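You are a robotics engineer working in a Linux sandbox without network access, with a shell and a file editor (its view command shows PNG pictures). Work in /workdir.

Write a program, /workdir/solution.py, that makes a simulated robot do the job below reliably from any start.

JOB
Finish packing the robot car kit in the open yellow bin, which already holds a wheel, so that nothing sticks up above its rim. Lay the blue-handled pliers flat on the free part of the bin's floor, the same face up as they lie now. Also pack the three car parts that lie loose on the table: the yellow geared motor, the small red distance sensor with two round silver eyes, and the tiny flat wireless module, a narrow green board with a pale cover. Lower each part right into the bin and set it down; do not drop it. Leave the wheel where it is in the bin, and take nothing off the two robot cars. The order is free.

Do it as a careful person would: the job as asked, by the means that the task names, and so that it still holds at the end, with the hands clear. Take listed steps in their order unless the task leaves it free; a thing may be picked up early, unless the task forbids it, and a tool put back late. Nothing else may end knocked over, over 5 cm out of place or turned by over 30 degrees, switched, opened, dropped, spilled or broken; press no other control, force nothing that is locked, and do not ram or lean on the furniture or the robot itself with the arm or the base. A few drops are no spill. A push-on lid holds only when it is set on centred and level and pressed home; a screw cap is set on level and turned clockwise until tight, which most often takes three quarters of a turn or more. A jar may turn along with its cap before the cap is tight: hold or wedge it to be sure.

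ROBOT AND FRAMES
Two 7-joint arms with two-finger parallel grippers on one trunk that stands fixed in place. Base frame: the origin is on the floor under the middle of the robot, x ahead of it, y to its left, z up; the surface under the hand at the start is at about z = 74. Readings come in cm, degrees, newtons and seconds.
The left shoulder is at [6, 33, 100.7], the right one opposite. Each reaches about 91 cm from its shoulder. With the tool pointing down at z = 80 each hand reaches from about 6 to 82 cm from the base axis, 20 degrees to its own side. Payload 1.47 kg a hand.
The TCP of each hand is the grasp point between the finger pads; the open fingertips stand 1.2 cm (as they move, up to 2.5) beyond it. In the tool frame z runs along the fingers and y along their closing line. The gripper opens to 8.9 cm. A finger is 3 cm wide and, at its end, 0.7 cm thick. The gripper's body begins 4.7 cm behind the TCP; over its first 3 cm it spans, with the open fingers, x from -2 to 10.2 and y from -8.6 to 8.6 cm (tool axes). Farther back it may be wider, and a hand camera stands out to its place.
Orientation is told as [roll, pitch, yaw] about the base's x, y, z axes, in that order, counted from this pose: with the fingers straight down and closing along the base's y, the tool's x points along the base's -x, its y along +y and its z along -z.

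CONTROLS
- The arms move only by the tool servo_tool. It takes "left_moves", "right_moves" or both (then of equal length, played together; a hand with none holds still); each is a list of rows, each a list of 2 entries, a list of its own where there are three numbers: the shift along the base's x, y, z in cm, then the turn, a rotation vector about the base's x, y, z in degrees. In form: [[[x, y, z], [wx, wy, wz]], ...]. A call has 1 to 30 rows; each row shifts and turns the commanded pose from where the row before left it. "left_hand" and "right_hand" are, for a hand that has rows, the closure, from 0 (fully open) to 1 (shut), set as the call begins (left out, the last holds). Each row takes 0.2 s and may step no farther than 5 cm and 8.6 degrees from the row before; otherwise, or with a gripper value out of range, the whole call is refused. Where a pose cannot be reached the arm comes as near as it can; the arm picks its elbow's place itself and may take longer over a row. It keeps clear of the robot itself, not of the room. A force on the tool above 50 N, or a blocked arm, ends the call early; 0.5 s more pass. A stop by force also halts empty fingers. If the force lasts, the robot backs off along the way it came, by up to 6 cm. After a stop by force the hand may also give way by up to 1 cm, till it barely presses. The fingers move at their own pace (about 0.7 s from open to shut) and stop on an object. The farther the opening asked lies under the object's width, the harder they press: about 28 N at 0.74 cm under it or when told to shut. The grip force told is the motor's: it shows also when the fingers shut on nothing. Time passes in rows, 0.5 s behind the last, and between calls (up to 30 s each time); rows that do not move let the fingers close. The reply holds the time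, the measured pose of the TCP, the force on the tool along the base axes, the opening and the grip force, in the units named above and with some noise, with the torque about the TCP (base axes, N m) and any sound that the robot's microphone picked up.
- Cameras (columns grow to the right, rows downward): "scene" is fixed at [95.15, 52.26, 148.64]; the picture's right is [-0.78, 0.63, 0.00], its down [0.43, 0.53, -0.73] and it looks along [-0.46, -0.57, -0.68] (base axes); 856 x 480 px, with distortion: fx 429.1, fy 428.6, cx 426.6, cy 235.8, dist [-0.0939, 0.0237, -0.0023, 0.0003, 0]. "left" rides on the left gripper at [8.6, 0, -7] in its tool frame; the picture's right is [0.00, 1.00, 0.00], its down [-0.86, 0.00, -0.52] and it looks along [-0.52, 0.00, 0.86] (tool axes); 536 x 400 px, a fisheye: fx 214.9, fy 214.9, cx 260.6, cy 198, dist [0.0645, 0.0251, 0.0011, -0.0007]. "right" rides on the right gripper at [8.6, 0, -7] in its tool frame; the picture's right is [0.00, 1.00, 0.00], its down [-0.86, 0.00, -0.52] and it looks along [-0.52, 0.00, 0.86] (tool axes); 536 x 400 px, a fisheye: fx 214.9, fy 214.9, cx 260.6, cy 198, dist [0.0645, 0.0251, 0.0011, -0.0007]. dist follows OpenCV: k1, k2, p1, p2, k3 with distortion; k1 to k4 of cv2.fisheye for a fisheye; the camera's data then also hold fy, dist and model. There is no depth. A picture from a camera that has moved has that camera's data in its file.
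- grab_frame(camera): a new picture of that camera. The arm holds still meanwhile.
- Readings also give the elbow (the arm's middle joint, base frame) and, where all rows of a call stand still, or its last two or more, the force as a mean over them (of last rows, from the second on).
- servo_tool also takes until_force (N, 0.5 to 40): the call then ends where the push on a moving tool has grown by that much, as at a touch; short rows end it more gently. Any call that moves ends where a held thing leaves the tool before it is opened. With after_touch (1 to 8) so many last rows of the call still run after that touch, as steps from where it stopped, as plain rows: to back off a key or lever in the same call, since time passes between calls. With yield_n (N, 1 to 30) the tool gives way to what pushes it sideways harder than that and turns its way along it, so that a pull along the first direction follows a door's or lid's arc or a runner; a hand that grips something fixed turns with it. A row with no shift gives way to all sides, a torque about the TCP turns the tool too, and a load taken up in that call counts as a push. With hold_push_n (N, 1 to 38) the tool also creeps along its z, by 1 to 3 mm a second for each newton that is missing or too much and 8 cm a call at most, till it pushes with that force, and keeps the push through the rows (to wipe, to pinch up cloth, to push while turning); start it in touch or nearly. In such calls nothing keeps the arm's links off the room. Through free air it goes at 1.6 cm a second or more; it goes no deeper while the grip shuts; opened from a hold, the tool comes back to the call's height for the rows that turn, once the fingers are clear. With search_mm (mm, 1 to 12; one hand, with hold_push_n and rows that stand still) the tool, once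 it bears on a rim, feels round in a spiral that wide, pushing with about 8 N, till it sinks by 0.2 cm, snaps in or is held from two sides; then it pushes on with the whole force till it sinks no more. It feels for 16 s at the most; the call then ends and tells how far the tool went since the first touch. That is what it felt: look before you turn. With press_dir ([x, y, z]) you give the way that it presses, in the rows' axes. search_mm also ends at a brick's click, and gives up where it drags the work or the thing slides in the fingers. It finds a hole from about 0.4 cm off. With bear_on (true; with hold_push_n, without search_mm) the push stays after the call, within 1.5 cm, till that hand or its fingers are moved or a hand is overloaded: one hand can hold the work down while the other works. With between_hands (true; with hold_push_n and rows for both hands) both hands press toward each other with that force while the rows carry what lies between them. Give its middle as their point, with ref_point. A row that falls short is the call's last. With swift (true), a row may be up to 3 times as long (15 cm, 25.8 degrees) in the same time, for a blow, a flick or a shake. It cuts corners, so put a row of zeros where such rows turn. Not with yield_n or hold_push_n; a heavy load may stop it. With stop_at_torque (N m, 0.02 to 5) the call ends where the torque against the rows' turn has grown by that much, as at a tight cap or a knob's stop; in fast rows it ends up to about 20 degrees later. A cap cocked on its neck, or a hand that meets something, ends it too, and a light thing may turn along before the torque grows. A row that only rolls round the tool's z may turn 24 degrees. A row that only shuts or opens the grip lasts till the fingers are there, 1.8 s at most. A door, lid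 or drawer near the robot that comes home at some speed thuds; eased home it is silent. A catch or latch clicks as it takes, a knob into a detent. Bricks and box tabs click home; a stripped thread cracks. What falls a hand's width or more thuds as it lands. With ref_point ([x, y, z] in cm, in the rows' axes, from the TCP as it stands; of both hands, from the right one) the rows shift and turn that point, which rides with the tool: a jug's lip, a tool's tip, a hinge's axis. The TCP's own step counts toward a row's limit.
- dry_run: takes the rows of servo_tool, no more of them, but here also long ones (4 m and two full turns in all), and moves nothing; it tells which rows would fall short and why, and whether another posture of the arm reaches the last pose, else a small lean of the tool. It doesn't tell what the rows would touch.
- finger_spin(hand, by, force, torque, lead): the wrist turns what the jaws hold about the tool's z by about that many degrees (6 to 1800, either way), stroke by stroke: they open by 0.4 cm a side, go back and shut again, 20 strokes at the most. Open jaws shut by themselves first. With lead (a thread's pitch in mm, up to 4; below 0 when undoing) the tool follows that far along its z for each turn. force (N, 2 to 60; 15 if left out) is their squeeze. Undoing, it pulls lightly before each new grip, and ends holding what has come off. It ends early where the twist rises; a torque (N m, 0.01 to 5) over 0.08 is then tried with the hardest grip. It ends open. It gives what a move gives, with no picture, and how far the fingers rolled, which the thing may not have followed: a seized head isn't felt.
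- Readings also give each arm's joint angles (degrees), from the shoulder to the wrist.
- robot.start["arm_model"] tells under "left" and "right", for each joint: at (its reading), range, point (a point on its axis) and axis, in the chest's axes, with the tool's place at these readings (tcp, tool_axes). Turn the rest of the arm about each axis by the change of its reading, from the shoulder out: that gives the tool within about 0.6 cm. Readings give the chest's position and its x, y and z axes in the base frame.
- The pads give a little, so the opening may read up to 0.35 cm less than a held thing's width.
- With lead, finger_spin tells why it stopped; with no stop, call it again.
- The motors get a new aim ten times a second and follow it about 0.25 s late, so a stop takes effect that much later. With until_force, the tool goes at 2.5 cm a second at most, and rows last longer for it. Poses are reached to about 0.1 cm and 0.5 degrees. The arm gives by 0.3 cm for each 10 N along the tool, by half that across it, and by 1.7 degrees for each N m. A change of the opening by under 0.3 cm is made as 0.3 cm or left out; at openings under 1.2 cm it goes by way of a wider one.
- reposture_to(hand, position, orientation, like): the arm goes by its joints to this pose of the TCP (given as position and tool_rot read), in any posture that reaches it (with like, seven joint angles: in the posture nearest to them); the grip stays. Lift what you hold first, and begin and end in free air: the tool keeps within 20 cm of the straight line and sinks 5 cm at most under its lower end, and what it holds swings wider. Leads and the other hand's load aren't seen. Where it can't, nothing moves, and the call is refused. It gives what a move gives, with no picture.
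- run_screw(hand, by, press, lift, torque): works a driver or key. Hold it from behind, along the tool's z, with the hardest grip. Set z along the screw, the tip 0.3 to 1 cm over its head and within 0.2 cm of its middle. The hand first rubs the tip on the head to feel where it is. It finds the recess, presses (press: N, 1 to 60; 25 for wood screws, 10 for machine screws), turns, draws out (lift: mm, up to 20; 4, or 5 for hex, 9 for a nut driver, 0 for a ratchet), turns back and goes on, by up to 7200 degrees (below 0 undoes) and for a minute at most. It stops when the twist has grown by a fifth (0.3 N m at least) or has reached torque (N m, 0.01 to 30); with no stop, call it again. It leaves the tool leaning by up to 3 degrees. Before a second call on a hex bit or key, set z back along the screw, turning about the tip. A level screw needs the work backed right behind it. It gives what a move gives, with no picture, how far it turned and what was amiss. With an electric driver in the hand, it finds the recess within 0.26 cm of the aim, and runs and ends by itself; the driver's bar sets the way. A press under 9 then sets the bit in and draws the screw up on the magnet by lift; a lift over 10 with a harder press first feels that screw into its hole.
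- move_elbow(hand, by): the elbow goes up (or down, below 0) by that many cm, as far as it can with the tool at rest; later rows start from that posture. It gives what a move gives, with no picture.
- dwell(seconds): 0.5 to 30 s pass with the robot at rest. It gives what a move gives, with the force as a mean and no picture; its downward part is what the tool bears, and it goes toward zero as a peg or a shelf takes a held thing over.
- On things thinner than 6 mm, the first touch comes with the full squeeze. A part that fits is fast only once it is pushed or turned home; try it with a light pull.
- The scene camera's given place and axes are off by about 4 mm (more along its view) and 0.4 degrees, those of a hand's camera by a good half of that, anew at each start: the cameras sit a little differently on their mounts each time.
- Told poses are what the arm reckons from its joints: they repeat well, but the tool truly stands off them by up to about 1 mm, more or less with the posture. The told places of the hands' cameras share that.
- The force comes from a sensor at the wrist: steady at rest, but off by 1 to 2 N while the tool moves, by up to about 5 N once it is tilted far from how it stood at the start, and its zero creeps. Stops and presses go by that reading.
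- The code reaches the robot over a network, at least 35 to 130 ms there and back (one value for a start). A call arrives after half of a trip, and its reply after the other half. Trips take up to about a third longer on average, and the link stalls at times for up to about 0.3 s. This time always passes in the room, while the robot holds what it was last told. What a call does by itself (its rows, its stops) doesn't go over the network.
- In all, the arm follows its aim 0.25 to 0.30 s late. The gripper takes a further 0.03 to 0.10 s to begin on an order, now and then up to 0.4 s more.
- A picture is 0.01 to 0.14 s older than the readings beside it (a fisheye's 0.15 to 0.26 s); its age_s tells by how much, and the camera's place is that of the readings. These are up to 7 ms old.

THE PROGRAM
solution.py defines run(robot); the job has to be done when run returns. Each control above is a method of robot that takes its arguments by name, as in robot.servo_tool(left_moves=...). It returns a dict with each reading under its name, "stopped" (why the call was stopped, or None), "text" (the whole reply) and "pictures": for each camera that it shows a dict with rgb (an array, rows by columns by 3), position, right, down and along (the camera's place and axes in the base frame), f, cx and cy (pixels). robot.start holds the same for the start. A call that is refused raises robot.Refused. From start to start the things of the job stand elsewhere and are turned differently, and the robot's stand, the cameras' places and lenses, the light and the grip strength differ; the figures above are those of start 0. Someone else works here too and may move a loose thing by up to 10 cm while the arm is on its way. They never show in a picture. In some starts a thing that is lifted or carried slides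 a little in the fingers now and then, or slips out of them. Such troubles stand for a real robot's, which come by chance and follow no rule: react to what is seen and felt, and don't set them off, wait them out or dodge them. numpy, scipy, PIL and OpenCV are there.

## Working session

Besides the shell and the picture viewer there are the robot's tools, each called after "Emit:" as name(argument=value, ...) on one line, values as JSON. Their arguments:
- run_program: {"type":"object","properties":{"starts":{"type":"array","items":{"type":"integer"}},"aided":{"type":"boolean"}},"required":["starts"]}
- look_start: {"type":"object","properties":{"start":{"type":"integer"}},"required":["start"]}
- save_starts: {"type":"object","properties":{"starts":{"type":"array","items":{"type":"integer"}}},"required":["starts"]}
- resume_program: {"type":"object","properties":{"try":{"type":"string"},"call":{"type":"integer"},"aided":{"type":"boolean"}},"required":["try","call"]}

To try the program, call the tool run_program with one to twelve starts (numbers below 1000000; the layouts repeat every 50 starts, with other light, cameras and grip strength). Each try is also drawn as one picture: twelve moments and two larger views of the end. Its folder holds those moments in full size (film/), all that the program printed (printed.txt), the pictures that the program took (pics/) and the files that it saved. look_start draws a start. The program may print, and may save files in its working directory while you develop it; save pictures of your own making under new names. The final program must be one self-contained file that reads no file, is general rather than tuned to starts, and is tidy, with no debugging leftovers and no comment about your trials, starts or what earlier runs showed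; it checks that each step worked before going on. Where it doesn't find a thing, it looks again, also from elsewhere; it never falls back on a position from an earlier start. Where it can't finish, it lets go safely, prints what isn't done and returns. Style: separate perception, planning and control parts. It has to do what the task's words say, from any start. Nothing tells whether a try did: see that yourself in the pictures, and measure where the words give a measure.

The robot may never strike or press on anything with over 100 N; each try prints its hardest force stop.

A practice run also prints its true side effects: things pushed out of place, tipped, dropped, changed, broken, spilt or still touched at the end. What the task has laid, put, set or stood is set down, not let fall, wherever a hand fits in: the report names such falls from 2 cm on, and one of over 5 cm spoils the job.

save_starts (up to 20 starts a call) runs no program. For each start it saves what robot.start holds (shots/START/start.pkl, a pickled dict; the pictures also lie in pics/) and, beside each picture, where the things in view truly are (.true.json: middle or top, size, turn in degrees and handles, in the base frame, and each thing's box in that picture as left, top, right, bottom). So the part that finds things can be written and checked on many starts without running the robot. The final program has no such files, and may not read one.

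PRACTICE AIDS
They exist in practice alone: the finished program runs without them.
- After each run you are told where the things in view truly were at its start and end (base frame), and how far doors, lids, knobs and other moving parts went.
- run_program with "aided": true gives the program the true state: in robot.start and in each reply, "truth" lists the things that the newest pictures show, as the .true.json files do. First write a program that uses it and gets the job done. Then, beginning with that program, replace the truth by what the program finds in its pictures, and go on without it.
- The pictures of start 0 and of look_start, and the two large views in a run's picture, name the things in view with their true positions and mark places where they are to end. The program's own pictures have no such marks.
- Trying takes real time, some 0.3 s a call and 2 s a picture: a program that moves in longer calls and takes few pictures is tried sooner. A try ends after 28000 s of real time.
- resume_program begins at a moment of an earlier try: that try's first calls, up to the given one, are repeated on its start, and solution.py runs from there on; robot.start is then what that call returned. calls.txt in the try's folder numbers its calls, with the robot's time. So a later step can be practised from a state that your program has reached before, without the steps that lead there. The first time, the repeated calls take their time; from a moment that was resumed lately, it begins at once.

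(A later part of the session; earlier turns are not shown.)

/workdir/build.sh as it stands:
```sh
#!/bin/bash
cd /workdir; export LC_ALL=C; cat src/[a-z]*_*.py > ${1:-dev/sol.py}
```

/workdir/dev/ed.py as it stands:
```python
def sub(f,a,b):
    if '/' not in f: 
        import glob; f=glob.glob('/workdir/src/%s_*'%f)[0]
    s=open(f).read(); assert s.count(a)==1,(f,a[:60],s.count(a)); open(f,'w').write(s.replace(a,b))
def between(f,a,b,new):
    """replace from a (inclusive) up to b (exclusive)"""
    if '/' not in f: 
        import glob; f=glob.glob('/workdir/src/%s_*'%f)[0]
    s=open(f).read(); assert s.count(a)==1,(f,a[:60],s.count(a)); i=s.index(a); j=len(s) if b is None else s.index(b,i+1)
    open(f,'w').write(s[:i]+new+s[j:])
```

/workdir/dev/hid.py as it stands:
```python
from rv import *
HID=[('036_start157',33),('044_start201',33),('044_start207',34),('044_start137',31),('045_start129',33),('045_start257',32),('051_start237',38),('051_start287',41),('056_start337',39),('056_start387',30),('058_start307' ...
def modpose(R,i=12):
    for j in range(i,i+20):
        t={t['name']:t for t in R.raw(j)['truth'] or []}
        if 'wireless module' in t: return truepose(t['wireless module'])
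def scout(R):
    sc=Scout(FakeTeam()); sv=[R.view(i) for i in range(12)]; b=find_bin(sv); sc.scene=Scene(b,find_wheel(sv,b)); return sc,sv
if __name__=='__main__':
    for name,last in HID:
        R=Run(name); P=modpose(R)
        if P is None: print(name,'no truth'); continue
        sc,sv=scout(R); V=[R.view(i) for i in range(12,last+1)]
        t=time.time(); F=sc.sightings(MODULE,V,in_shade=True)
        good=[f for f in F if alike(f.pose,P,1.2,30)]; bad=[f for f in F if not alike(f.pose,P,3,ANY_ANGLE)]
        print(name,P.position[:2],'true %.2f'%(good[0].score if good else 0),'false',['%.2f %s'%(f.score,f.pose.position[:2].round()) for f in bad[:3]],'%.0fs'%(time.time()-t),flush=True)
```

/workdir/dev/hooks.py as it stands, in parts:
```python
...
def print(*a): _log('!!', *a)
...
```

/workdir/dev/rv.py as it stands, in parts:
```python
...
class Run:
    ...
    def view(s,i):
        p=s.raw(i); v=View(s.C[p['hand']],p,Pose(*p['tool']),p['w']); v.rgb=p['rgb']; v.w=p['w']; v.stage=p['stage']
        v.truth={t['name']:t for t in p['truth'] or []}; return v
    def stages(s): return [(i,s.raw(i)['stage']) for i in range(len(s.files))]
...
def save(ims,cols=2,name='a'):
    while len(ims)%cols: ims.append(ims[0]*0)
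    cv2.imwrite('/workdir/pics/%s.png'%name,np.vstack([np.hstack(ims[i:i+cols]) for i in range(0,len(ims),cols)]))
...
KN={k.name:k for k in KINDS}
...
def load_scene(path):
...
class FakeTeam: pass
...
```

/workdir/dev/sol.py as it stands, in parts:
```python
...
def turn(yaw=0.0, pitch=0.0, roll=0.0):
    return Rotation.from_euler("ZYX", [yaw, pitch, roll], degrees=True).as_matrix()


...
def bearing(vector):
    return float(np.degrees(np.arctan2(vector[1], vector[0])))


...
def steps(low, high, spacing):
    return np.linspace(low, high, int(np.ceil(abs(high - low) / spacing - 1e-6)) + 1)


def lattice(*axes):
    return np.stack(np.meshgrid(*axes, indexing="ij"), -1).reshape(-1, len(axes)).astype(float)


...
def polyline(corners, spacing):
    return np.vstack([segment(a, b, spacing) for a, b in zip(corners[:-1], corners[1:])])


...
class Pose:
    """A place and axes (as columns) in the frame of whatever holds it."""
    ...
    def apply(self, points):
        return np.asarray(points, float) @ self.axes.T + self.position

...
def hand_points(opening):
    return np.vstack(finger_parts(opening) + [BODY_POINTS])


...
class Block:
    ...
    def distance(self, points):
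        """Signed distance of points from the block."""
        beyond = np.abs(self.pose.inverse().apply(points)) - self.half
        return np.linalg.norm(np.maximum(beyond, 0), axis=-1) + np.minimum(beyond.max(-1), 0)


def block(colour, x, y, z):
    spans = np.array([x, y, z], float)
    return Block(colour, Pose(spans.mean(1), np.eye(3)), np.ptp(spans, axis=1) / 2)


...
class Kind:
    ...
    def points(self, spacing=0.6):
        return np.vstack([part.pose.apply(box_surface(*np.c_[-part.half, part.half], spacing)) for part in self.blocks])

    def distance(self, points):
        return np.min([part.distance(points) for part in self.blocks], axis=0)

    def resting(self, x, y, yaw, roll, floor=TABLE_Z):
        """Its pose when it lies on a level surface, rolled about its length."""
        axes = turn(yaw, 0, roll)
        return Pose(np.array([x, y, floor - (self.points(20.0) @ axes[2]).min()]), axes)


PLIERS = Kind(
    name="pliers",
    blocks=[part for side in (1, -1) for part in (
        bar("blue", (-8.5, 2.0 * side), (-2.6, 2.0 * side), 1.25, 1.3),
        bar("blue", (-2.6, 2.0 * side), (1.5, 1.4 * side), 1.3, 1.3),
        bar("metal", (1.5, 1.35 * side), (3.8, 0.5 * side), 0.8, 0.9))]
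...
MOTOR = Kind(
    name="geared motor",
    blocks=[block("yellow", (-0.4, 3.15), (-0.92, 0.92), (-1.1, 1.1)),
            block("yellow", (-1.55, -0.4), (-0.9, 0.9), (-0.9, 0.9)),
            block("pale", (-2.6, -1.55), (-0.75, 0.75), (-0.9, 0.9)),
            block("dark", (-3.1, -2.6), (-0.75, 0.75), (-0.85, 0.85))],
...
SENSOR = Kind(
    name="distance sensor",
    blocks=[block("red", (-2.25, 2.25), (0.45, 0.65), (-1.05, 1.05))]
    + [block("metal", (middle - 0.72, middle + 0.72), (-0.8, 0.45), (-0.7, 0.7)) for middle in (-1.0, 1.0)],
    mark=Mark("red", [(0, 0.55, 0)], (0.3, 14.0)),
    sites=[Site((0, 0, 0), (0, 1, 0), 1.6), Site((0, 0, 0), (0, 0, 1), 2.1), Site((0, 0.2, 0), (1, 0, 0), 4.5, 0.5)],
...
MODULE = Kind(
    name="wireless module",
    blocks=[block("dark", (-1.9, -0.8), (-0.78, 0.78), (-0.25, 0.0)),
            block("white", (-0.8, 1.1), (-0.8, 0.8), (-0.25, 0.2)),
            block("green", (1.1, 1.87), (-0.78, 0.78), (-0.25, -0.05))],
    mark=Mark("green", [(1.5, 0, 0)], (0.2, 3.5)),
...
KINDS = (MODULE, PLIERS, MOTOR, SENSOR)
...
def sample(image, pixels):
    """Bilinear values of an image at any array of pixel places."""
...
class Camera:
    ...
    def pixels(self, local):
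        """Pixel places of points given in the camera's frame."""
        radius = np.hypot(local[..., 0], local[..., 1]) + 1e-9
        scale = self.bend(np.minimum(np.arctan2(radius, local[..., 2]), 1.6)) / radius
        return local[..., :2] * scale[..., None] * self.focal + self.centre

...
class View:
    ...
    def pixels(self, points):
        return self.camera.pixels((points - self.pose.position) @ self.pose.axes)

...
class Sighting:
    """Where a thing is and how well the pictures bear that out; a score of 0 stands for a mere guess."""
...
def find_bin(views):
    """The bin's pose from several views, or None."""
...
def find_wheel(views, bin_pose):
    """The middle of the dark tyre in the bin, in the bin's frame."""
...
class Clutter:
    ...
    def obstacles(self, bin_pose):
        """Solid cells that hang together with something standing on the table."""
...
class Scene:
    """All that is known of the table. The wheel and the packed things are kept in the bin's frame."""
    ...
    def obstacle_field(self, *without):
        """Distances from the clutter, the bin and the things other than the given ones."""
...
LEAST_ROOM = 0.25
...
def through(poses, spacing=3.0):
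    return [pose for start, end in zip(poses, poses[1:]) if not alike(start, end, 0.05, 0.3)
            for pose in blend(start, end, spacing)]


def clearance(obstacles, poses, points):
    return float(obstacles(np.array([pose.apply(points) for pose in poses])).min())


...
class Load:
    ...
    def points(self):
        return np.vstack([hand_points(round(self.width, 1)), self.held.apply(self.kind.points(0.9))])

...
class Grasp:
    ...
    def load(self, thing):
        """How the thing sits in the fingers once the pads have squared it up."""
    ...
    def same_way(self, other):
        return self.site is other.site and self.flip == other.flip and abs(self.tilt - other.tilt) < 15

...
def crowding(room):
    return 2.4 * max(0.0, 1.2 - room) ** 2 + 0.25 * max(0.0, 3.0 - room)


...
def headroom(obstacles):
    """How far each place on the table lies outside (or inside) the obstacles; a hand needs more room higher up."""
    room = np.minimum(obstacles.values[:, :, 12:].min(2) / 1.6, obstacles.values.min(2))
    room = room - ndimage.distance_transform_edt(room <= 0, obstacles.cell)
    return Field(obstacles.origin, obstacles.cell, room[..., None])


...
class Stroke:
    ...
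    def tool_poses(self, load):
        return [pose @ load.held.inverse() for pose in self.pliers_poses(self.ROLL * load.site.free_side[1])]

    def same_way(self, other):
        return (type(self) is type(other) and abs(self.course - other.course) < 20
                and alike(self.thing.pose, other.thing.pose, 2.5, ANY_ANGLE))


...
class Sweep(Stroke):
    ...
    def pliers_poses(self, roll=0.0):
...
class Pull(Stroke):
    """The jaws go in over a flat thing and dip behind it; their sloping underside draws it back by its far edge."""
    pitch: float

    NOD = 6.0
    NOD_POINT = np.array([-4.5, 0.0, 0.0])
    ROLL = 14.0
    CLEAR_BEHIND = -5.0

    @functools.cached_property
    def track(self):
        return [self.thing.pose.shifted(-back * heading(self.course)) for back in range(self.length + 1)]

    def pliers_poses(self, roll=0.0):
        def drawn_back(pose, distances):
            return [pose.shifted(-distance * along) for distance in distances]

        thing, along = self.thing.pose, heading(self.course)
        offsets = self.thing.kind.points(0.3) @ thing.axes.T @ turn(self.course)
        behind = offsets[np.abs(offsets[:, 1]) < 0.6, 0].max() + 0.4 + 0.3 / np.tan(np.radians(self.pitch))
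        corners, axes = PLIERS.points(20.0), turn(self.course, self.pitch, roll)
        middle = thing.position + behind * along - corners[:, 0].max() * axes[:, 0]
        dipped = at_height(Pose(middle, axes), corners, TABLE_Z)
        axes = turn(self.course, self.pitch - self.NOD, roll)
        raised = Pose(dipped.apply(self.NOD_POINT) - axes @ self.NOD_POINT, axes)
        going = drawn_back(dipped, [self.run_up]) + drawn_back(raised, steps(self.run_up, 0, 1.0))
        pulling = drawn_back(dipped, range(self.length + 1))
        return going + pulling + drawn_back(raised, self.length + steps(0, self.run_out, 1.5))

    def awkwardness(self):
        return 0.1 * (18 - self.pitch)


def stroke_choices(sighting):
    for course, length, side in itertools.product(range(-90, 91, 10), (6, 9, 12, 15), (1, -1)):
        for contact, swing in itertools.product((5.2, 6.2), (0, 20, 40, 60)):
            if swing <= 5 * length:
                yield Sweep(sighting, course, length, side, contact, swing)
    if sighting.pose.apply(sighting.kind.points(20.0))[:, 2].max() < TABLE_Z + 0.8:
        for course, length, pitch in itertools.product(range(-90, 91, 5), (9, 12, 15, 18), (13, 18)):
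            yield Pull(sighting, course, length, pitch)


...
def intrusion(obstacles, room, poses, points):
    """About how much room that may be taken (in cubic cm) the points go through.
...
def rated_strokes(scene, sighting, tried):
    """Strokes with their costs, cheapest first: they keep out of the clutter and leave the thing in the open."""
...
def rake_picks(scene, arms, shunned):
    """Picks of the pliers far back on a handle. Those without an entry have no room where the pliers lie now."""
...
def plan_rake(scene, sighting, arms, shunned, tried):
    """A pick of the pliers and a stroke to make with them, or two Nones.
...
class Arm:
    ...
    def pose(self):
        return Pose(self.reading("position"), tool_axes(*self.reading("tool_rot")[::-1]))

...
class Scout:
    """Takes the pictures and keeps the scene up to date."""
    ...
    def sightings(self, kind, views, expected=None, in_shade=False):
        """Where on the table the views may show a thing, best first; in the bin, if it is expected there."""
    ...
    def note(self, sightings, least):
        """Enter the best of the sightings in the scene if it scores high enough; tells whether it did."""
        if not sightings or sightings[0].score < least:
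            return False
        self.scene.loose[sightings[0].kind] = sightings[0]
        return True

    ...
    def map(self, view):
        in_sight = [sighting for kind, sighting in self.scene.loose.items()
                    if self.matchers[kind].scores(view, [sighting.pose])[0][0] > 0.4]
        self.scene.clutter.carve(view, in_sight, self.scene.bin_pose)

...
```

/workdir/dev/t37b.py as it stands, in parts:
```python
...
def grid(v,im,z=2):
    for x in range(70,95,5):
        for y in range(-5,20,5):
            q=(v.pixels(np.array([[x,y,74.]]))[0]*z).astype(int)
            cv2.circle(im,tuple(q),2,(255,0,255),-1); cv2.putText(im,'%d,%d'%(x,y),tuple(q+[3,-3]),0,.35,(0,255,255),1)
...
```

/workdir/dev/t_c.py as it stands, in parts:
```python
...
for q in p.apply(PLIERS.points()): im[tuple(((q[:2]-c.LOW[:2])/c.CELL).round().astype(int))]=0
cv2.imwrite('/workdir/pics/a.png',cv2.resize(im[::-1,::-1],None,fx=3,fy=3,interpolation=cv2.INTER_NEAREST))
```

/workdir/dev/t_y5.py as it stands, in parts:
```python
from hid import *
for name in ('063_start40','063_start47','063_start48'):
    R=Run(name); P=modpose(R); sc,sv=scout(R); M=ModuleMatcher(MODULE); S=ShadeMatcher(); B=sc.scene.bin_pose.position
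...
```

Emit:
run_program(starts=[89], aided=true)

```text
start 89: the program crashed; ended at 482 s after 248 calls; force stops 0; side effects: pliers/arm is still touched; pliers doesn't lie flat; picture: runs/067_start89/film.png
truly, at the start (base frame, cm): pliers middle [60.1, 4.7, 74.8], turned -88.0 degrees; parts bin top [41.0, 10.0, 74.4], turned 0.0 degrees; wireless module middle [72.2, 24.7, 74.3], turned 51.0 degrees; parts bin middle [41.0, 10.0, 80.2], turned 0.0 degrees; geared motor middle [50.1, -18.0, 75.1], turned -25.0 degrees; distance sensor middle [74.7, 8.9, 74.9], turned -113.0 degrees; spare wheel middle [44.4, 15.5, 75.6], turned -90.0 degrees; empty tape core middle [58.5, -15.5, 74.9], turned -90.0 degrees
truly, at the end (base frame, cm): pliers middle [70.0, 13.9, 77.4], turned 12.0 degrees; wireless module middle [81.7, 13.9, 74.3], turned 130.0 degrees; parts bin middle [39.3, 10.0, 80.2], turned 2.0 degrees; geared motor middle [50.1, -18.0, 75.1], turned -25.0 degrees; marker pen middle [58.7, 25.8, 75.0], turned -71.0 degrees; computer power plug middle [80.1, 31.2, 74.4], turned -54.0 degrees; upload button middle [85.2, 28.1, 75.1], slid to -0.0 (shut 0.0, open 0.1); single-board computer middle [85.1, 30.7, 75.0], turned -54.0 degrees; jumper wire middle [87.9, 12.3, 82.7]; caster fork middle [89.1, 15.3, 76.9], turned to -0.3 degrees (shut 0.0, open 360.0); jumper wire middle [87.1, 32.6, 81.0]; jumper wire middle [88.9, 10.6, 80.9]; jumper wire middle [84.6, 36.1, 77.4]; jumper wire middle [89.1, 29.8, 80.0]; propped car motor driver middle [90.7, 13.5, 81.9], turned -85.0 degrees; jumper wire middle [90.9, 15.6, 83.6]
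truly, parts that move: kitchen scale tare button slides from 0 (shut) to 2 (open) mm: -0 at the start, -0 to -0 on the way, -0 at the end; tester plunger slides from 0 (shut) to 8 (open) mm: -0 at the start, -0 to -0 on the way, -0 at the end; test wheel turns from 0 (shut) to 360 (open) degrees: -0 at the start, -0 to -0 on the way, -0 at the end; voltage dial turns from 0 (shut) to 270 (open) degrees: 0 at the start, 0 to 0 on the way, 0 at the end; supply switch turns from -12 (shut) to 12 (open) degrees: -12 at the start, -12 to -12 on the way, -12 at the end; caster fork turns from 0 (shut) to 360 (open) degrees: -0.3 at the start, -0.3 to -0.3 on the way, -0.3 at the end; caster wheel turns from 0 (shut) to 360 (open) degrees: 2.8 at the start, 2.8 to 2.8 on the way, 2.8 at the end; drive wheel turns from 0 (shut) to 360 (open) degrees: -0 at the start, -0 to -0 on the way, -0 at the end
Traceback (most recent call last):
  File "solution.py", line 2586, in run
    t, z, stop = pull(course, pitch, m.position + along * (far + behind), 2 * far + behind + 2); d = t.position - m.position
                 ~~~~^^^^^^^^^^^^^^^^^^^^^^^^^^^^^^^^^^^^^^^^^^^^^^^^^^^^^^^^^^^^^^^^^^^^^^^^^^
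  File "solution.py", line 2566, in pull
    P.carry(arm, (pl(course, pitch, tip - back * along, 3) @ arm.load.held.inverse())); scout.measure_load(arm)
                                                                                        ~~~~~~~~~~~~~~~~~~^^^^^
  File "solution.py", line 2438, in g
    try: r = f(self, *a, **k)
             ~^^^^^^^^^^^^^^^
  File "solution.py", line 2067, in measure_load
    view, carried = self.look_at_load(arm)
                    ~~~~~~~~~~~~~~~~~^^^^^
  File "solution.py", line 2062, in look_at_load
    raise Setback("they have swung open")
<run_path>.Setback: they have swung open
```

```bash
cd /workdir; grep "!!\|measure_load\|setback" runs/067_start89/log.txt | cut -c1-170 | uniq
```

```text
[196|96] measure_load err [ 0.02 -0.02 -0.18] 1 tilt 14/14
[210|106] measure_load err [-0.02 -0.02 -0.25] -0 tilt 11/14
[225|113] !! PULL pitch 9 behind 2.3 rel -90 z -0.48 False moved along 7.5 across -0.0 turn 1 [70.8  15.9  74.25] w 1.40
[231|116] measure_load err [ 0.06 -0.1  -0.22] -1 tilt 10/14
[247|125] measure_load err [-0.01 -0.01 -0.19] 0 tilt 10/14
[262|132] !! PULL pitch 9 behind 1.5 rel -90 z -0.47 False moved along 7.6 across 0.1 turn 1 [70.7  15.9  74.25] w 1.40
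[268|135] measure_load err [ 0.07 -0.02 -0.17] -1 tilt 9/14
[284|144] measure_load err [ 0.05  0.09 -0.11] 1 tilt 8/12
[299|151] !! PULL pitch 7 behind 2.0 rel -90 z -0.46 False moved along 7.5 across -0.0 turn -2 [70.9  15.7  74.25] w 1.35
[305|154] measure_load err [-0.05  0.05 -0.1 ] -3 tilt 7/14
[321|163] measure_load err [ 0.03  0.04 -0.04] -1 tilt 6/12
[330|170] !! PULL pitch 7 behind 3.0 rel -90 z -0.58 True moved along 0.0 across 0.0 turn 0 [78.4  15.9  74.25] w 1.35
[340|176] measure_load err [-0.06  0.09  0.26] -1 tilt 5/11
[358|184] !! PULL pitch 5 behind 2.0 rel -90 z -0.18 False moved along 7.0 across -0.0 turn -1 [71.4  15.5  74.25] w 1.35
[367|190] measure_load err [-0.05  0.04  0.27] -2 tilt 6/14
[383|199] measure_load err [-0.06  0.03  0.32] -2 tilt 4/14
[400|206] !! PULL pitch 9 behind 2.3 rel -47 z -0.57 False moved along 7.6 across 0.2 turn 0 [71.4  12.3  74.25] w 1.35
[405|209] measure_load err [-0.07  0.05  0.25] -3 tilt 3/14
[422|218] measure_load err [-0.07  0.06  0.27] -2 tilt 2/13
[439|225] !! PULL pitch 9 behind 1.5 rel -35 z -0.42 False moved along 5.9 across -0.2 turn 1 [70.7  10.3  74.25] w 1.35
[444|228] measure_load err [-0.07  0.11  0.31] -3 tilt 3/14
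[461|237] measure_load err [-0.01  0.21  0.4 ] -3 tilt 1/12
[478|245] !! PULL pitch 7 behind 2.0 rel 35 z 1.14 False moved along -4.8 across 0.2 turn -14 [81.7  13.9  74.25] w 1.35
[482|248]   setback they have swung open in measure_load
```

```bash
cd /workdir
cd dev; cat > t_loop.py <<'E'
from hid import *
# triangulate the red wires under/next to the car by voxel voting
R=Run('063_start48'); R2=Run('062'); B=np.array([31,15,74.])
V=[R.view(i) for i,s in R.stages() if s=='low']+[R2.view(i) for i in range(18,23)]
P=lattice(steps(43,58,0.1),steps(-6,3,0.1),steps(0.5,6,0.1)); vote=np.zeros(len(P)); n=np.zeros(len(P))
for v in V:
    c=v.colour[...,1]; th=cv2.morphologyEx(c,cv2.MORPH_TOPHAT,np.ones((7,7),np.uint8))
    red=cv2.dilate(((th>0.1)&(c>0.12)).astype(np.float32),np.ones((2,2),np.uint8))
    px=v.pixels(P+B); vote+=sample(red,px); n+=1
ok=vote/n>0.62; W=P[ok]; print(len(V),len(W)); np.save('wires.npy',W)
import matplotlib; matplotlib.use('Agg'); import matplotlib.pyplot as plt
f,a=plt.subplots(1,3,figsize=(16,5))
for ax,(i,j,k) in zip(a,((0,1,2),(0,2,1),(1,2,0))): s=ax.scatter(W[:,i],W[:,j],c=W[:,k],s=4); ax.set_aspect('equal'); ax.grid(); plt.colorbar(s,ax=ax,shrink=.5)
plt.tight_layout(); plt.savefig('/workdir/pics/a.png',dpi=80)
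E
python3 t_loop.py
```

```text
20 18358Traceback (most recent call last):
  File "/workdir/dev/t_loop.py", line 11, in <module>
    import matplotlib; matplotlib.use('Agg'); import matplotlib.pyplot as plt
    ^^^^^^^^^^^^^^^^^
ModuleNotFoundError: No module named 'matplotlib'
```

```bash
cd /workdir/dev; cat > t_loop2.py <<'E'
import numpy as np,cv2
W=np.load('wires.npy'); W=W[W[:,2]<4.2]
ims=[]
for (i,j,k,x0,y0) in ((0,1,2,43,-6),(0,2,1,43,-1)):
    im=np.full((540,780,3),255,np.uint8); s=52
    for g in range(0,16):
        cv2.line(im,(g*s,0),(g*s,540),(200,200,200)); cv2.putText(im,str(x0+g),(g*s+2,535),0,.45,(0,0,0))
        cv2.line(im,(0,520-g*s),(780,520-g*s),(200,200,200)); cv2.putText(im,str(y0+g),(0,518-g*s),0,.45,(0,0,0))
    lo,hi=W[:,k].min(),W[:,k].max(); print(lo,hi)
    for p in W[np.argsort(-W[:,k])]:
        c=cv2.applyColorMap(np.uint8([[255*(p[k]-lo)/(hi-lo)]]),cv2.COLORMAP_JET)[0,0].tolist()
        cv2.circle(im,(int((p[i]-x0)*s),int(520-(p[j]-y0)*s)),3,c,-1)
    ims.append(im)
cv2.imwrite('/workdir/pics/a.png',np.hstack(ims))
E
python3 t_loop2.py
```

```text
1.6 4.1
-2.0 0.8000000000000007
```

View /workdir/pics/a.png

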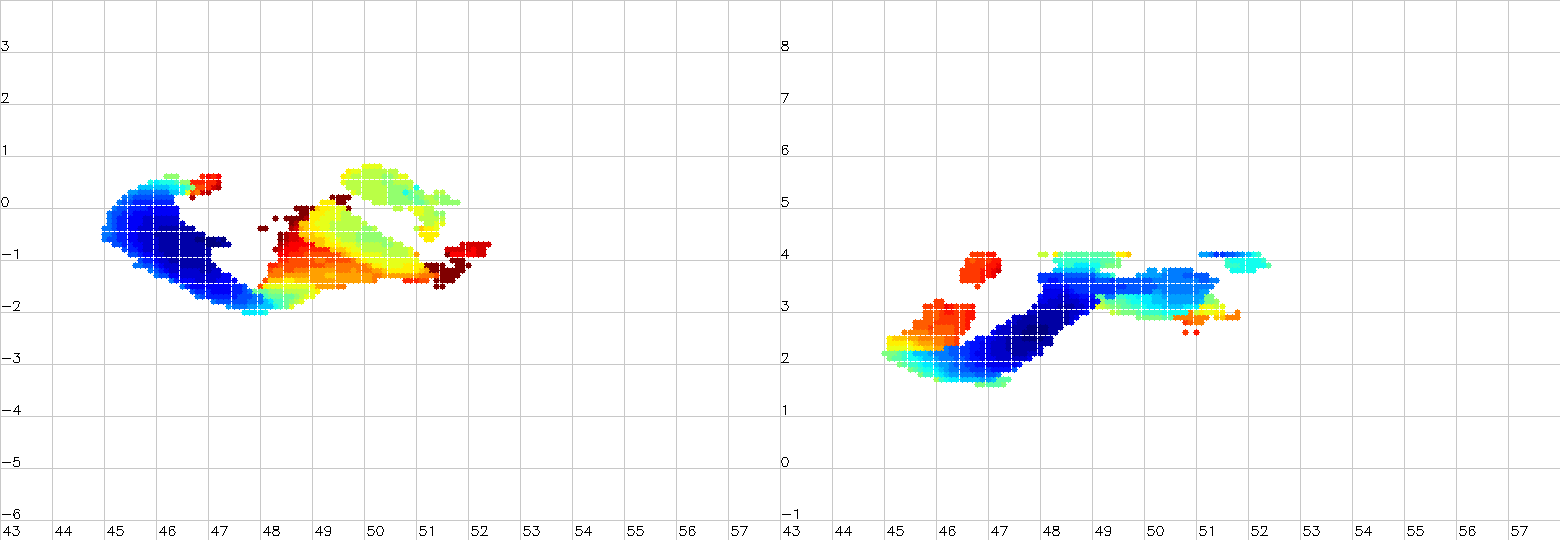

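```bash
cd /workdir/dev; ls; grep -l rated_strokes *.py | head; grep -H "RAKE" ../runs/05[1-8]*/log.txt | cut -c9-150
```

```text
__pycache__
base.py
cam.py
data.py
e1.py
e2.py
e3.py
e4.py
e5.py
ed.py
fit.py
hid.py
hid2.py
hid3.py
hid4.py
hid5.py
hid6.py
hid7.py
hooks.py
inject.py
l.sh
lg.sh
rv.py
sol.py
surv.py
t37.py
t37b.py
t44.py
t_158.py
t_25.py
t_26.py
t_28.py
t_bin.py
t_bin2.py
t_binparts.py
t_binstat.py
t_c.py
t_c2.py
t_c3.py
t_c4.py
t_c5.py
t_carry.py
t_crop.py
t_d.py
t_d2.py
t_dist.py
t_e.py
t_find.py
t_firm.py
t_gape.py
t_gape2.py
t_hard.py
t_hard2.py
t_hard3.py
t_hard4.py
t_hold.py
t_inbin.py
t_load.py
t_loop.py
t_loop2.py
t_m.py
t_map.py
t_map2.py
t_mot.py
t_names.py
t_nose.py
t_order.py
t_plan.py
t_r3.py
t_r4.py
t_r5.py
t_r6.py
t_r7.py
t_r8.py
t_rake.py
t_rake2.py
t_rake3.py
t_see.py
t_shade.py
t_shade2.py
t_shade3.py
t_space.py
t_stat.py
t_tex.py
t_v.py
t_watch.py
t_wire.py
t_wire2.py
t_wire3.py
t_x.py
t_y.py
t_y2.py
t_y3.py
t_y4.py
t_y5.py
tidy1.py
wires.npy
x_low.py
x_pull.py
x_pull2.py
x_rake.py
x_sag.py
x_slide.py
sol.py
t_hold.py
t_r3.py
t_rake.py
051_start137/log.txt:[474|218] !! RAKE r u-6 tilt 34 Pull [-25, 18, 13, 19, 6] from [85.1  3.7] to [68.8 11.3]
051_start237/log.txt:[389|196] !! RAKE l u-6 tilt 29 Pull [-20, 18, 18, 16, 6] from [85.1  3.9] to [68.2 10. ]
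051_start237/log.txt:[716|342] !! RAKE r u-6 tilt -16 Pull [-25, 18, 13, 19, 6] from [85.1  3.9] to [68.8 11.5]
051_start237/log.txt:[1189|627] !! RAKE r u-6 tilt 34 Pull [-25, 18, 13, 18, 6] from [85.1  3.8] to [68.8 11.4]
051_start287/log.txt:[560|271] !! RAKE r u-6 tilt 34 Pull [-25, 18, 13, 16, 6] from [85.3  3.5] to [68.9 11.1]
051_start4487/log.txt:[565|261] !! RAKE r u-6 tilt 34 Pull [-25, 18, 13, 18, 6] from [85.1  3.7] to [68.8 11.3]
051_start4487/log.txt:[759|344] !! RAKE r u-6 tilt -16 Pull [-25, 18, 13, 18, 6] from [85.1  3.7] to [68.8 11.3]
051_start4487/log.txt:[1282|640] !! RAKE r u-6 tilt 33 Pull [-5, 15, 13, 16, 6] from [85.1  3.8] to [70.1  5.1]
051_start4487/log.txt:[1477|730] !! RAKE r u-6 tilt 34 Pull [-5, 15, 13, 16, 6] from [85.1  3.8] to [70.1  5.1]
051_start76/log.txt:[387|141] !! RAKE l u-3 tilt 13 Sweep [10, 6, 1, 5.2, 20, 6, 6] from [87.7  4.9] to [86.1 -1.1]
051_start76/log.txt:[695|304] !! RAKE l u-3 tilt 23 Sweep [-40, 15, 1, 5.2, 60, 6, 6] from [88.5 -0.5] to [73.8 -1.9]
056_start137/log.txt:[766|348] !! RAKE r u-5 tilt 40 Pull [-25, 18, 13, 18, 6] from [85.1  3.7] to [68.8 11.3]
056_start337/log.txt:[553|261] !! RAKE r u-5 tilt 40 Pull [-25, 18, 13, 16, 6] from [85.2  4. ] to [68.9 11.6]
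056_start387/log.txt:[296|153] !! RAKE l u-5 tilt 40 Pull [-20, 18, 13, 17, 6] from [85.1  3.3] to [68.2  9.5]
056_start4487/log.txt:[304|153] !! RAKE l u-5 tilt 40 Pull [-20, 18, 13, 16, 6] from [85.1  3.7] to [68.2  9.9]
057_start137/log.txt:[455|213] !! RAKE r u-5 tilt 40 Pull [-25, 18, 13, 19, 6] from [85.1  3.7] to [68.8 11.3]
057_start237/log.txt:[448|219] !! RAKE l u-5 tilt 40 Pull [-20, 18, 13, 16, 6] from [85.1  3.8] to [68.2 10. ]
057_start287/log.txt:[544|261] !! RAKE r u-5 tilt 46 Pull [-25, 18, 13, 15, 6] from [85.3  3.5] to [68.9 11.1]
057_start337/log.txt:[560|266] !! RAKE r u-5 tilt 41 Pull [-25, 18, 13, 16, 6] from [85.2  4. ] to [68.9 11.6]
058_start301/log.txt:[279|121] !! RAKE l u-3 tilt -12 Sweep [30, 15, -1, 6.2, 60, 6, 6] from [79.7 14.4] to [65.4 18.4]
058_start307/log.txt:[332|171] !! RAKE l u-3 tilt 7 Sweep [10, 15, -1, 6.2, 60, 7, 6] from [76.  18.6] to [64.4 27.6]
058_start315/log.txt:[189|90] !! RAKE l u-3 tilt -3 Pull [20, 12, 18, 7, 6] from [81.8 12. ] to [70.5  7.9]
058_start321/log.txt:[283|115] !! RAKE l u-3 tilt 17 Pull [-10, 18, 13, 9, 6] from [81.8 10.2] to [64.  13.3]
058_start326/log.txt:[374|143] !! RAKE l u-3 tilt 13 Sweep [10, 6, 1, 5.2, 20, 6, 6] from [87.9  5. ] to [86.3 -1. ]
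058_start326/log.txt:[620|294] !! RAKE l u-3 tilt 23 Sweep [-40, 15, 1, 5.2, 60, 6, 6] from [88.7 -0.4] to [73.9 -1.6]
058_start328/log.txt:[427|185] !! RAKE l u-3 tilt -13 Sweep [40, 6, 1, 6.2, 20, 8, 7] from [81.2 13.9] to [83.1  8.1]
058_start328/log.txt:[632|338] !! RAKE l u-3 tilt -3 Pull [15, 15, 18, 6, 6] from [81.4 11.1] to [66.9  7.2]
058_start329/log.txt:[273|112] !! RAKE l u-3 tilt -12 Pull [-40, 15, 18, 6, 6] from [88.6  6. ] to [77.1 15.7]
058_start329/log.txt:[499|219] !! RAKE l u-3 tilt 12 Pull [0, 12, 18, 6, 6] from [88.6  6. ] to [76.6  6. ]
```

```bash
cd /workdir/dev; cat > rk_cache.py <<'E'
from hid import *
import os,sys
os.makedirs('rk',exist_ok=True)
def first_close(R):
    for i,s in R.stages():
        if s=='measure_load': return i-1
    return len(R.files)
for name in sys.argv[1:]:
    R=Run(name); P=modpose(R); P=MODULE.resting(*P.position[:2],bearing(P.axes[:,0]),0); last=first_close(R)
    S=R.stages(); sv=[R.view(i) for i,s in S if s=='survey']
    sc=Scout(FakeTeam()); b=find_bin(sv); sc.scene=Scene(b,find_wheel(sv,b))
    for k in KINDS: sc.note(sc.sightings(k,sv),k.sure)
    sc.scene.loose[MODULE]=Sighting(MODULE,P,1)
    for v in sv: sc.map(v)
    for i,s in S:
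        if s in('plan','search','low') and i<=last: sc.map(R.view(i))
    s=sc.scene; s.loose.pop(SENSOR,None); s.loose.pop(MOTOR,None)
    pickle.dump(dict(bin=(s.bin_pose.position,s.bin_pose.axes),wheel=s.wheel,solid=np.packbits(s.clutter.solid),table=s.clutter.table,loose={k.name:(v.pose.position,v.pose.axes) for k,v in s.loose.items()}),open('rk/%s.pkl'%name,'wb'))
    print(name,last,(P.position-b.position)[:2],round(bearing(P.axes[:,0])),flush=True)
E
(python3 rk_cache.py 058_start301 058_start307 058_start315 058_start321 058_start326 058_start328 058_start329 057_start137 > /tmp/c1.txt 2>&1 &); python3 rk_cache.py 057_start337 060_start47 061_start48 061_start40 063_start40 063_start47 063_start48; sleep 20; cat /tmp/c1.txt
```

```text
057_start337 61 [53.56  9.07] 14
060_start47 109 [51.28  8.6 ] -90
061_start48 58 [50.67  9.28] -24
061_start40 48 [50.45  1.08] 89
063_start40 32 [50.45  1.1 ] 89
063_start47 32 [51.28  8.59] -90
063_start48 33 [50.66  9.3 ] -24
058_start301 26 [48.45 -0.73] -2
058_start307 42 [44.68  3.3 ] -4
058_start315 22 [50.16 -3.21] 139
058_start321 24 [50.67 -4.94] 9
058_start326 32 [32.55 -8.97] -90
058_start328 39 [49.91 -1.49] -105
058_start329 43 [47.32 -9.14] -86
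057_start137 50 [53.68  8.99] 14
```

```bash
cd /workdir; cp -r src bak/src_067; cd dev; python3 - <<'E'
from ed import *
sub('g','''    NOD = 6.0
    NOD_POINT = np.array([-4.5, 0.0, 0.0])
    ROLL = 14.0
''','''    OVERREACH = 1.8
    NOD = 5.0
    NOD_POINT = np.array([-0.5, 0.0, 0.0])
    ROLL = 12.0
''')
sub('g',"+ 0.4 + 0.3 / np.tan(np.radians(self.pitch))","+ self.OVERREACH")
sub('g',"(9, 12, 15, 18), (13, 18))","(9, 12, 15, 18), (8, 14))")
sub('g',"return 0.1 * (18 - self.pitch)","return 0.1 * (14 - self.pitch)")
E
cd ..; ./build.sh; cd dev; cat > rk.py <<'E'
from rv import *
import sys
_,K,_,_,_=load_scene('061_start47/scene159.gz')
def scene(name):
    d=pickle.load(open('rk/%s.pkl'%name,'rb')); sc=Scene(Pose(*d['bin']),d['wheel']); c=sc.clutter
    c.solid=np.unpackbits(d['solid'])[:c.solid.size].reshape(c.solid.shape).astype(bool); c.table=d['table']
    sc.loose={KN[k]:Sighting(KN[k],Pose(*v),1) for k,v in d['loose'].items()}; return sc
from scipy.spatial import cKDTree
LOOP=cKDTree(np.vstack([polyline([(47,.5,4),(46.2,.3,2.9),(45.8,-.1,2.3),(46.4,-.8,1.85),(47.3,-1.5,2.1),(48.2,-1.7,2.9),(48.8,-1.2,3.6)],.05),polyline([(49,-.2,3.8),(49.6,-.4,3.1),(50.5,-1,3.05),(51.3,-1.2,3.8)],.05)]))
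pl=Pose(np.array([45.35,5.1,3.25]),turn(0,-16))
PARTS={'nose':[Block('',pl@Pose(np.array([8,0,3.]),np.eye(3)),np.array([8,4.1,3])),Block('',pl@Pose(np.array([11,0,3.]),np.eye(3)),np.array([8.5,5.2,3]))],
 'caster':[block('',(47.3,50.7),(4.45,6.15),(-1,3)),block('',(46.9,50.2),(3.8,6.9),(2.55,4))],'stand':[block('',(59.5,66),(-.5,10.3),(-1,8))]}
def truth(sc,pts):
    p=pts-sc.bin_pose.position
    r={k:min(b.distance(p).min() for b in v) for k,v in PARTS.items()}; r['loop']=LOOP.query(p)[0].min()-0.12
    return r
def judge(sc,s,roll=0):
    pts=np.vstack([q.apply(PLIERS.points(0.3)) for q in through(s.pliers_poses(roll)[:1]+s.pliers_poses(roll),0.5)])-[0,0,0.1]
    r=truth(sc,pts); m=truth(sc,np.vstack([q.apply(MODULE.points(0.3)) for q in s.track]))['caster']
    return ' '.join('%s %.1f'%(k,v) for k,v in dict(r,mod=m).items() if v<0.3) or 'free'
def desc(s): return '%s %s'%(type(s).__name__,[v for v in vars(s).values() if isinstance(v,(int,float))])
NAMES='058_start301 058_start307 058_start315 058_start321 058_start326 058_start328 058_start329 057_start137 057_start337 060_start47 063_start47 061_start48 063_start48 061_start40 063_start40'.split()
if __name__=='__main__':
  for name in sys.argv[1:] or NAMES:
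    sc=scene(name); m=sc.loose[MODULE]; t=time.time()
    print(name,(m.pose.position-sc.bin_pose.position)[:2])
    rs=rated_strokes(sc,m,[]); seen=[]
    for c,s in rs:
        if any(s.same_way(o) for o in seen): continue
        seen.append(s); print('    %.1f %s: %s'%(c,desc(s),judge(sc,s)))
        if len(seen)>=3: break
    pick,s=plan_rake(sc,m,K,[],[])
    if pick:
        ld=pick.grasp.load(sc.loose[PLIERS].pose); hp=np.vstack([q.apply(hand_points(1.4)) for q in s.tool_poses(ld)])
        print('  => %s u%.0f/%d tilt %d %s: %s | hand %.1f  %.0fs'%(pick.hand,pick.grasp.site.point[0],np.sign(pick.grasp.site.point[1]),pick.grasp.tilt,desc(s),judge(sc,s,s.ROLL*ld.site.free_side[1]),min(truth(sc,hp).values()),time.time()-t),flush=True)
    else: print('  => none')
E
(python3 rk.py 058_start301 058_start307 058_start315 058_start321 058_start326 058_start328 058_start329 057_start137 > /tmp/c1.txt 2>&1 &); python3 rk.py 057_start337 060_start47 063_start47 061_start48 063_start48 061_start40 063_start40; sleep 15; cat /tmp/c1.txt
```

```text
057_start337 [53.56  9.07]
    25.4 Pull [-25, 18, 8, 17, 6]: free
    43.9 Pull [-5, 12, 8, 16, 6]: caster 0.2
    91.8 Sweep [-10, 15, 1, 6.2, 40, 13, 12]: caster -0.8 mod -0.8
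  => right u-5/-1 tilt 55 Pull [-25, 18, 8, 17, 6]: free | hand 0.4  19s
060_start47 [51.28  8.6 ]
    23.5 Pull [-25, 15, 8, 12, 6]: free
    29.3 Pull [5, 18, 8, 13, 7]: caster 0.1 mod 0.2
    41.3 Pull [25, 18, 8, 15, 6]: caster -0.8 mod -0.8
  => left u-5/1 tilt 55 Pull [-20, 12, 8, 12, 6]: free | hand 3.6  15s
063_start47 [51.28  8.59]
    108.4 Pull [10, 18, 8, 13, 6]: caster -0.2 mod -0.1
    109.3 Pull [-20, 15, 8, 13, 6]: free
    131.5 Pull [30, 18, 8, 16, 6]: caster -0.8 mod -0.8
  => left u-3/-1 tilt -30 Pull [5, 15, 8, 13, 6]: caster 0.1 mod 0.2 | hand 0.8  31s
061_start48 [50.67  9.28]
    26.8 Pull [-25, 15, 8, 12, 6]: free
    30.7 Pull [10, 18, 8, 13, 6]: free
    38.8 Pull [30, 18, 8, 15, 6]: caster -0.8 mod -0.5
  => left u-5/1 tilt 55 Sweep [10, 12, -1, 6.2, 60, 13, 13]: caster -0.8 | hand 1.9  56s
063_start48 [50.66  9.3 ]
    47.0 Pull [30, 18, 8, 15, 6]: caster -0.8 mod -0.5
    49.4 Pull [-25, 15, 8, 14, 6]: free
    51.0 Pull [10, 18, 8, 13, 6]: free
  => left u-5/1 tilt 55 Pull [35, 12, 8, 16, 6]: nose -0.0 caster -0.8 mod -0.7 | hand 1.9  40s
061_start40 [50.45  1.08]
    20.4 Pull [20, 18, 8, 11, 6]: loop -0.1
    22.1 Pull [0, 18, 8, 13, 6]: loop -0.1
    24.0 Pull [40, 9, 8, 10, 6]: loop -0.1
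  => left u-3/-1 tilt -30 Pull [15, 18, 8, 12, 6]: loop -0.1 | hand 2.0  9s
063_start40 [50.45  1.1 ]
    21.1 Pull [25, 18, 8, 11, 15]: loop -0.1
    22.3 Pull [5, 18, 8, 13, 6]: loop -0.1
    25.3 Pull [45, 9, 8, 11, 6]: loop -0.1
  => left u-3/-1 tilt -30 Pull [15, 18, 8, 12, 6]: loop -0.1 | hand 2.0  10s
058_start301 [48.45 -0.73]
    14.1 Sweep [50, 15, -1, 5.2, 40, 17, 6]: loop 0.3
    15.0 Pull [10, 18, 8, 10, 6]: loop -0.1
    15.5 Pull [-10, 18, 8, 12, 6]: loop -0.1
  => left u-3/-1 tilt 20 Pull [-5, 15, 8, 11, 6]: loop -0.1 | hand 1.9  16s
058_start307 [44.68  3.3 ]
    13.1 Sweep [10, 15, -1, 5.2, 60, 8, 6]: caster -0.1
    13.5 Sweep [-10, 12, 1, 5.2, 60, 7, 6]: caster -0.8
    13.8 Pull [0, 15, 8, 8, 6]: free
  => left u-3/1 tilt 0 Sweep [20, 15, -1, 6.2, 60, 7, 6]: free | hand 2.2  18s
058_start315 [50.16 -3.21]
    13.5 Pull [15, 18, 14, 7, 6]: free
    15.3 Pull [-5, 18, 8, 11, 6]: loop -0.1
    15.6 Sweep [30, 15, -1, 5.2, 60, 13, 6]: free
  => left u-3/1 tilt -20 Pull [15, 15, 14, 7, 6]: free | hand 1.6  12s
058_start321 [50.67 -4.94]
    11.4 Pull [0, 18, 14, 7, 6]: free
    14.1 Pull [-20, 18, 14, 12, 6]: loop -0.1
    16.6 Pull [40, 15, 14, 13, 6]: free
  => left u-3/-1 tilt 30 Pull [-5, 15, 8, 8, 6]: free | hand 3.4  14s
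058_start326 [32.55 -8.97]
    12.4 Pull [-40, 9, 14, 6, 6]: free
    12.6 Sweep [-90, 15, 1, 5.2, 40, 6, 6]: free
    13.0 Sweep [0, 6, -1, 5.2, 20, 9, 6]: free
  => left u-3/1 tilt 20 Sweep [-10, 12, -1, 5.2, 60, 6, 18]: free | hand 14.1  5s
058_start328 [49.91 -1.49]
    14.8 Pull [20, 18, 8, 9, 11]: loop -0.0
    15.3 Pull [0, 18, 8, 11, 6]: loop -0.1
    17.3 Pull [45, 15, 8, 8, 6]: free
  => left u-3/-1 tilt 10 Pull [0, 18, 8, 11, 6]: loop -0.1 | hand 1.3  13s
058_start329 [47.32 -9.14]
    12.4 Pull [-5, 18, 14, 6, 6]: free
    12.6 Pull [-25, 18, 14, 6, 6]: free
    13.3 Pull [-45, 18, 14, 6, 6]: free
  => left u-3/-1 tilt -30 Pull [-20, 9, 14, 6, 6]: free | hand 6.5  24s
057_start137 [53.68  8.99]
    27.2 Pull [-20, 18, 8, 16, 6]: free
    47.1 Pull [5, 18, 8, 16, 6]: caster -0.2
  => left u-5/-1 tilt 55 Pull [-20, 18, 8, 16, 6]: free | hand -0.1  20s
```

```bash
cd /workdir/dev; cat > rk2.py <<'E'
from rk import *
name=sys.argv[1]; sc=scene(name); m=sc.loose[MODULE]; B=sc.bin_pose.position
ob=sc.obstacle_field(MODULE,PLIERS); dep=headroom(ob)
picks=[(p,p.grasp.load(sc.loose[PLIERS].pose)) for p in rake_picks(sc,K,[])]
done=set()
for c,s in rated_strokes(sc,m,[]):
    key=(type(s),s.course,getattr(s,'side',0))
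    if key in done or c>60 or s.course%10: continue
    done.add(key); best=[]
    for p,ld in picks:
        if p.hand!='left': continue
        T=s.tool_poses(ld); h=hand_points(1.4); room=clearance(ob,T,h); g=intrusion(ob,dep,T,h) if room<LEAST_ROOM else 0
        best.append((p.cost+2*crowding(room)+15*(room<.7)+.2*g,room,g,p))
    k,room,g,p=min(best,key=lambda b:b[0])
    print('%.1f +%.1f %s room %.1f graze %.0f u%.0f/%d tilt %d: %s'%(c,k,desc(s),room,g,p.grasp.site.point[0],np.sign(p.grasp.site.point[1]),p.grasp.tilt,judge(sc,s)))
ims=[]
O=sc.clutter.obstacles(sc.bin_pose); ax=sc.clutter.axes
i0=int((B[0]+30-ax[0][0])/.5); j0=int((B[1]-12-ax[1][0])/.5)
for z in (0,2,4,6,9,13,18,24):
    im=np.where(O[i0:i0+64,j0:j0+76,z],60,230).astype(np.uint8)[::-1,::-1]; im=cv2.cvtColor(cv2.resize(im,None,fx=5,fy=5,interpolation=0),cv2.COLOR_GRAY2BGR)
    def P(x,y): return (int((26-y)*10),int((62-x)*10))
    cv2.rectangle(im,P(47.3,4.45),P(50.7,6.15),(0,0,255),1); cv2.rectangle(im,P(45.3,1),P(61,9.2),(255,128,0),1)
    q=m.pose.apply([[1.9,.8,0],[1.9,-.8,0],[-1.9,-.8,0],[-1.9,.8,0]])-B; cv2.polylines(im,[np.array([P(*p[:2]) for p in q])],True,(0,255,0))
    cv2.putText(im,'z %.1f'%(z*.5+.25),(5,310),0,.6,(255,0,255),2); ims.append(im)
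save(ims,4)
E
python3 rk2.py 063_start48 & python3 rk2.py 061_start48 > /tmp/c1.txt; wait; cat /tmp/c1.txt; python3 rk2.py 063_start48 >/dev/null
```

```text
47.0 +31.0 Pull [30, 18, 8, 15, 6] room 0.0 graze 12 u-3/1 tilt -30: caster -0.8 mod -0.5
49.5 +38.8 Pull [20, 18, 8, 14, 6] room -0.3 graze 34 u-3/1 tilt -30: caster -0.2 mod -0.0
51.0 +44.9 Pull [10, 18, 8, 13, 6] room -0.2 graze 87 u-3/-1 tilt -30: free
53.1 +31.7 Pull [40, 15, 8, 16, 6] room 0.1 graze 2 u-5/1 tilt 61: caster -0.8 mod -0.8
27.2 +21.8 Pull [-20, 15, 8, 13, 6] room 0.3 graze 0 u-3/-1 tilt -30: free
28.4 +26.7 Pull [-30, 15, 8, 15, 6] room 0.0 graze 13 u-3/-1 tilt -20: free
30.7 +32.2 Pull [10, 18, 8, 13, 6] room -0.2 graze 26 u-3/1 tilt -20: free
34.1 +30.3 Pull [20, 18, 8, 13, 6] room -0.2 graze 16 u-3/1 tilt -20: caster -0.3 mod -0.1
35.1 +24.5 Pull [0, 9, 8, 13, 6] room 0.4 graze 0 u-3/1 tilt -30: free
38.7 +27.6 Pull [-10, 12, 14, 13, 6] room 0.5 graze 0 u-5/-1 tilt 55: nose 0.1
38.8 +26.4 Pull [30, 18, 8, 15, 6] room 0.0 graze 11 u-3/1 tilt -20: caster -0.8 mod -0.5
46.7 +9.8 Sweep [10, 12, -1, 6.2, 60, 13, 13] room 1.3 graze 0 u-5/1 tilt 55: caster -0.8
47.4 +2.0 Sweep [-10, 15, 1, 6.2, 60, 11, 6] room 1.3 graze 0 u-3/-1 tilt -30: caster -0.8 mod -0.8
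48.4 +30.8 Pull [40, 15, 8, 16, 6] room 0.2 graze 1 u-5/1 tilt 55: caster -0.8 mod -0.8
53.9 +26.7 Sweep [20, 15, -1, 6.2, 60, 15, 10] room 0.6 graze 0 u-5/1 tilt 55: caster -0.8
55.9 +2.8 Sweep [0, 15, 1, 6.2, 60, 11, 8] room 0.8 graze 0 u-3/-1 tilt -30: caster -0.8 mod -0.8
```

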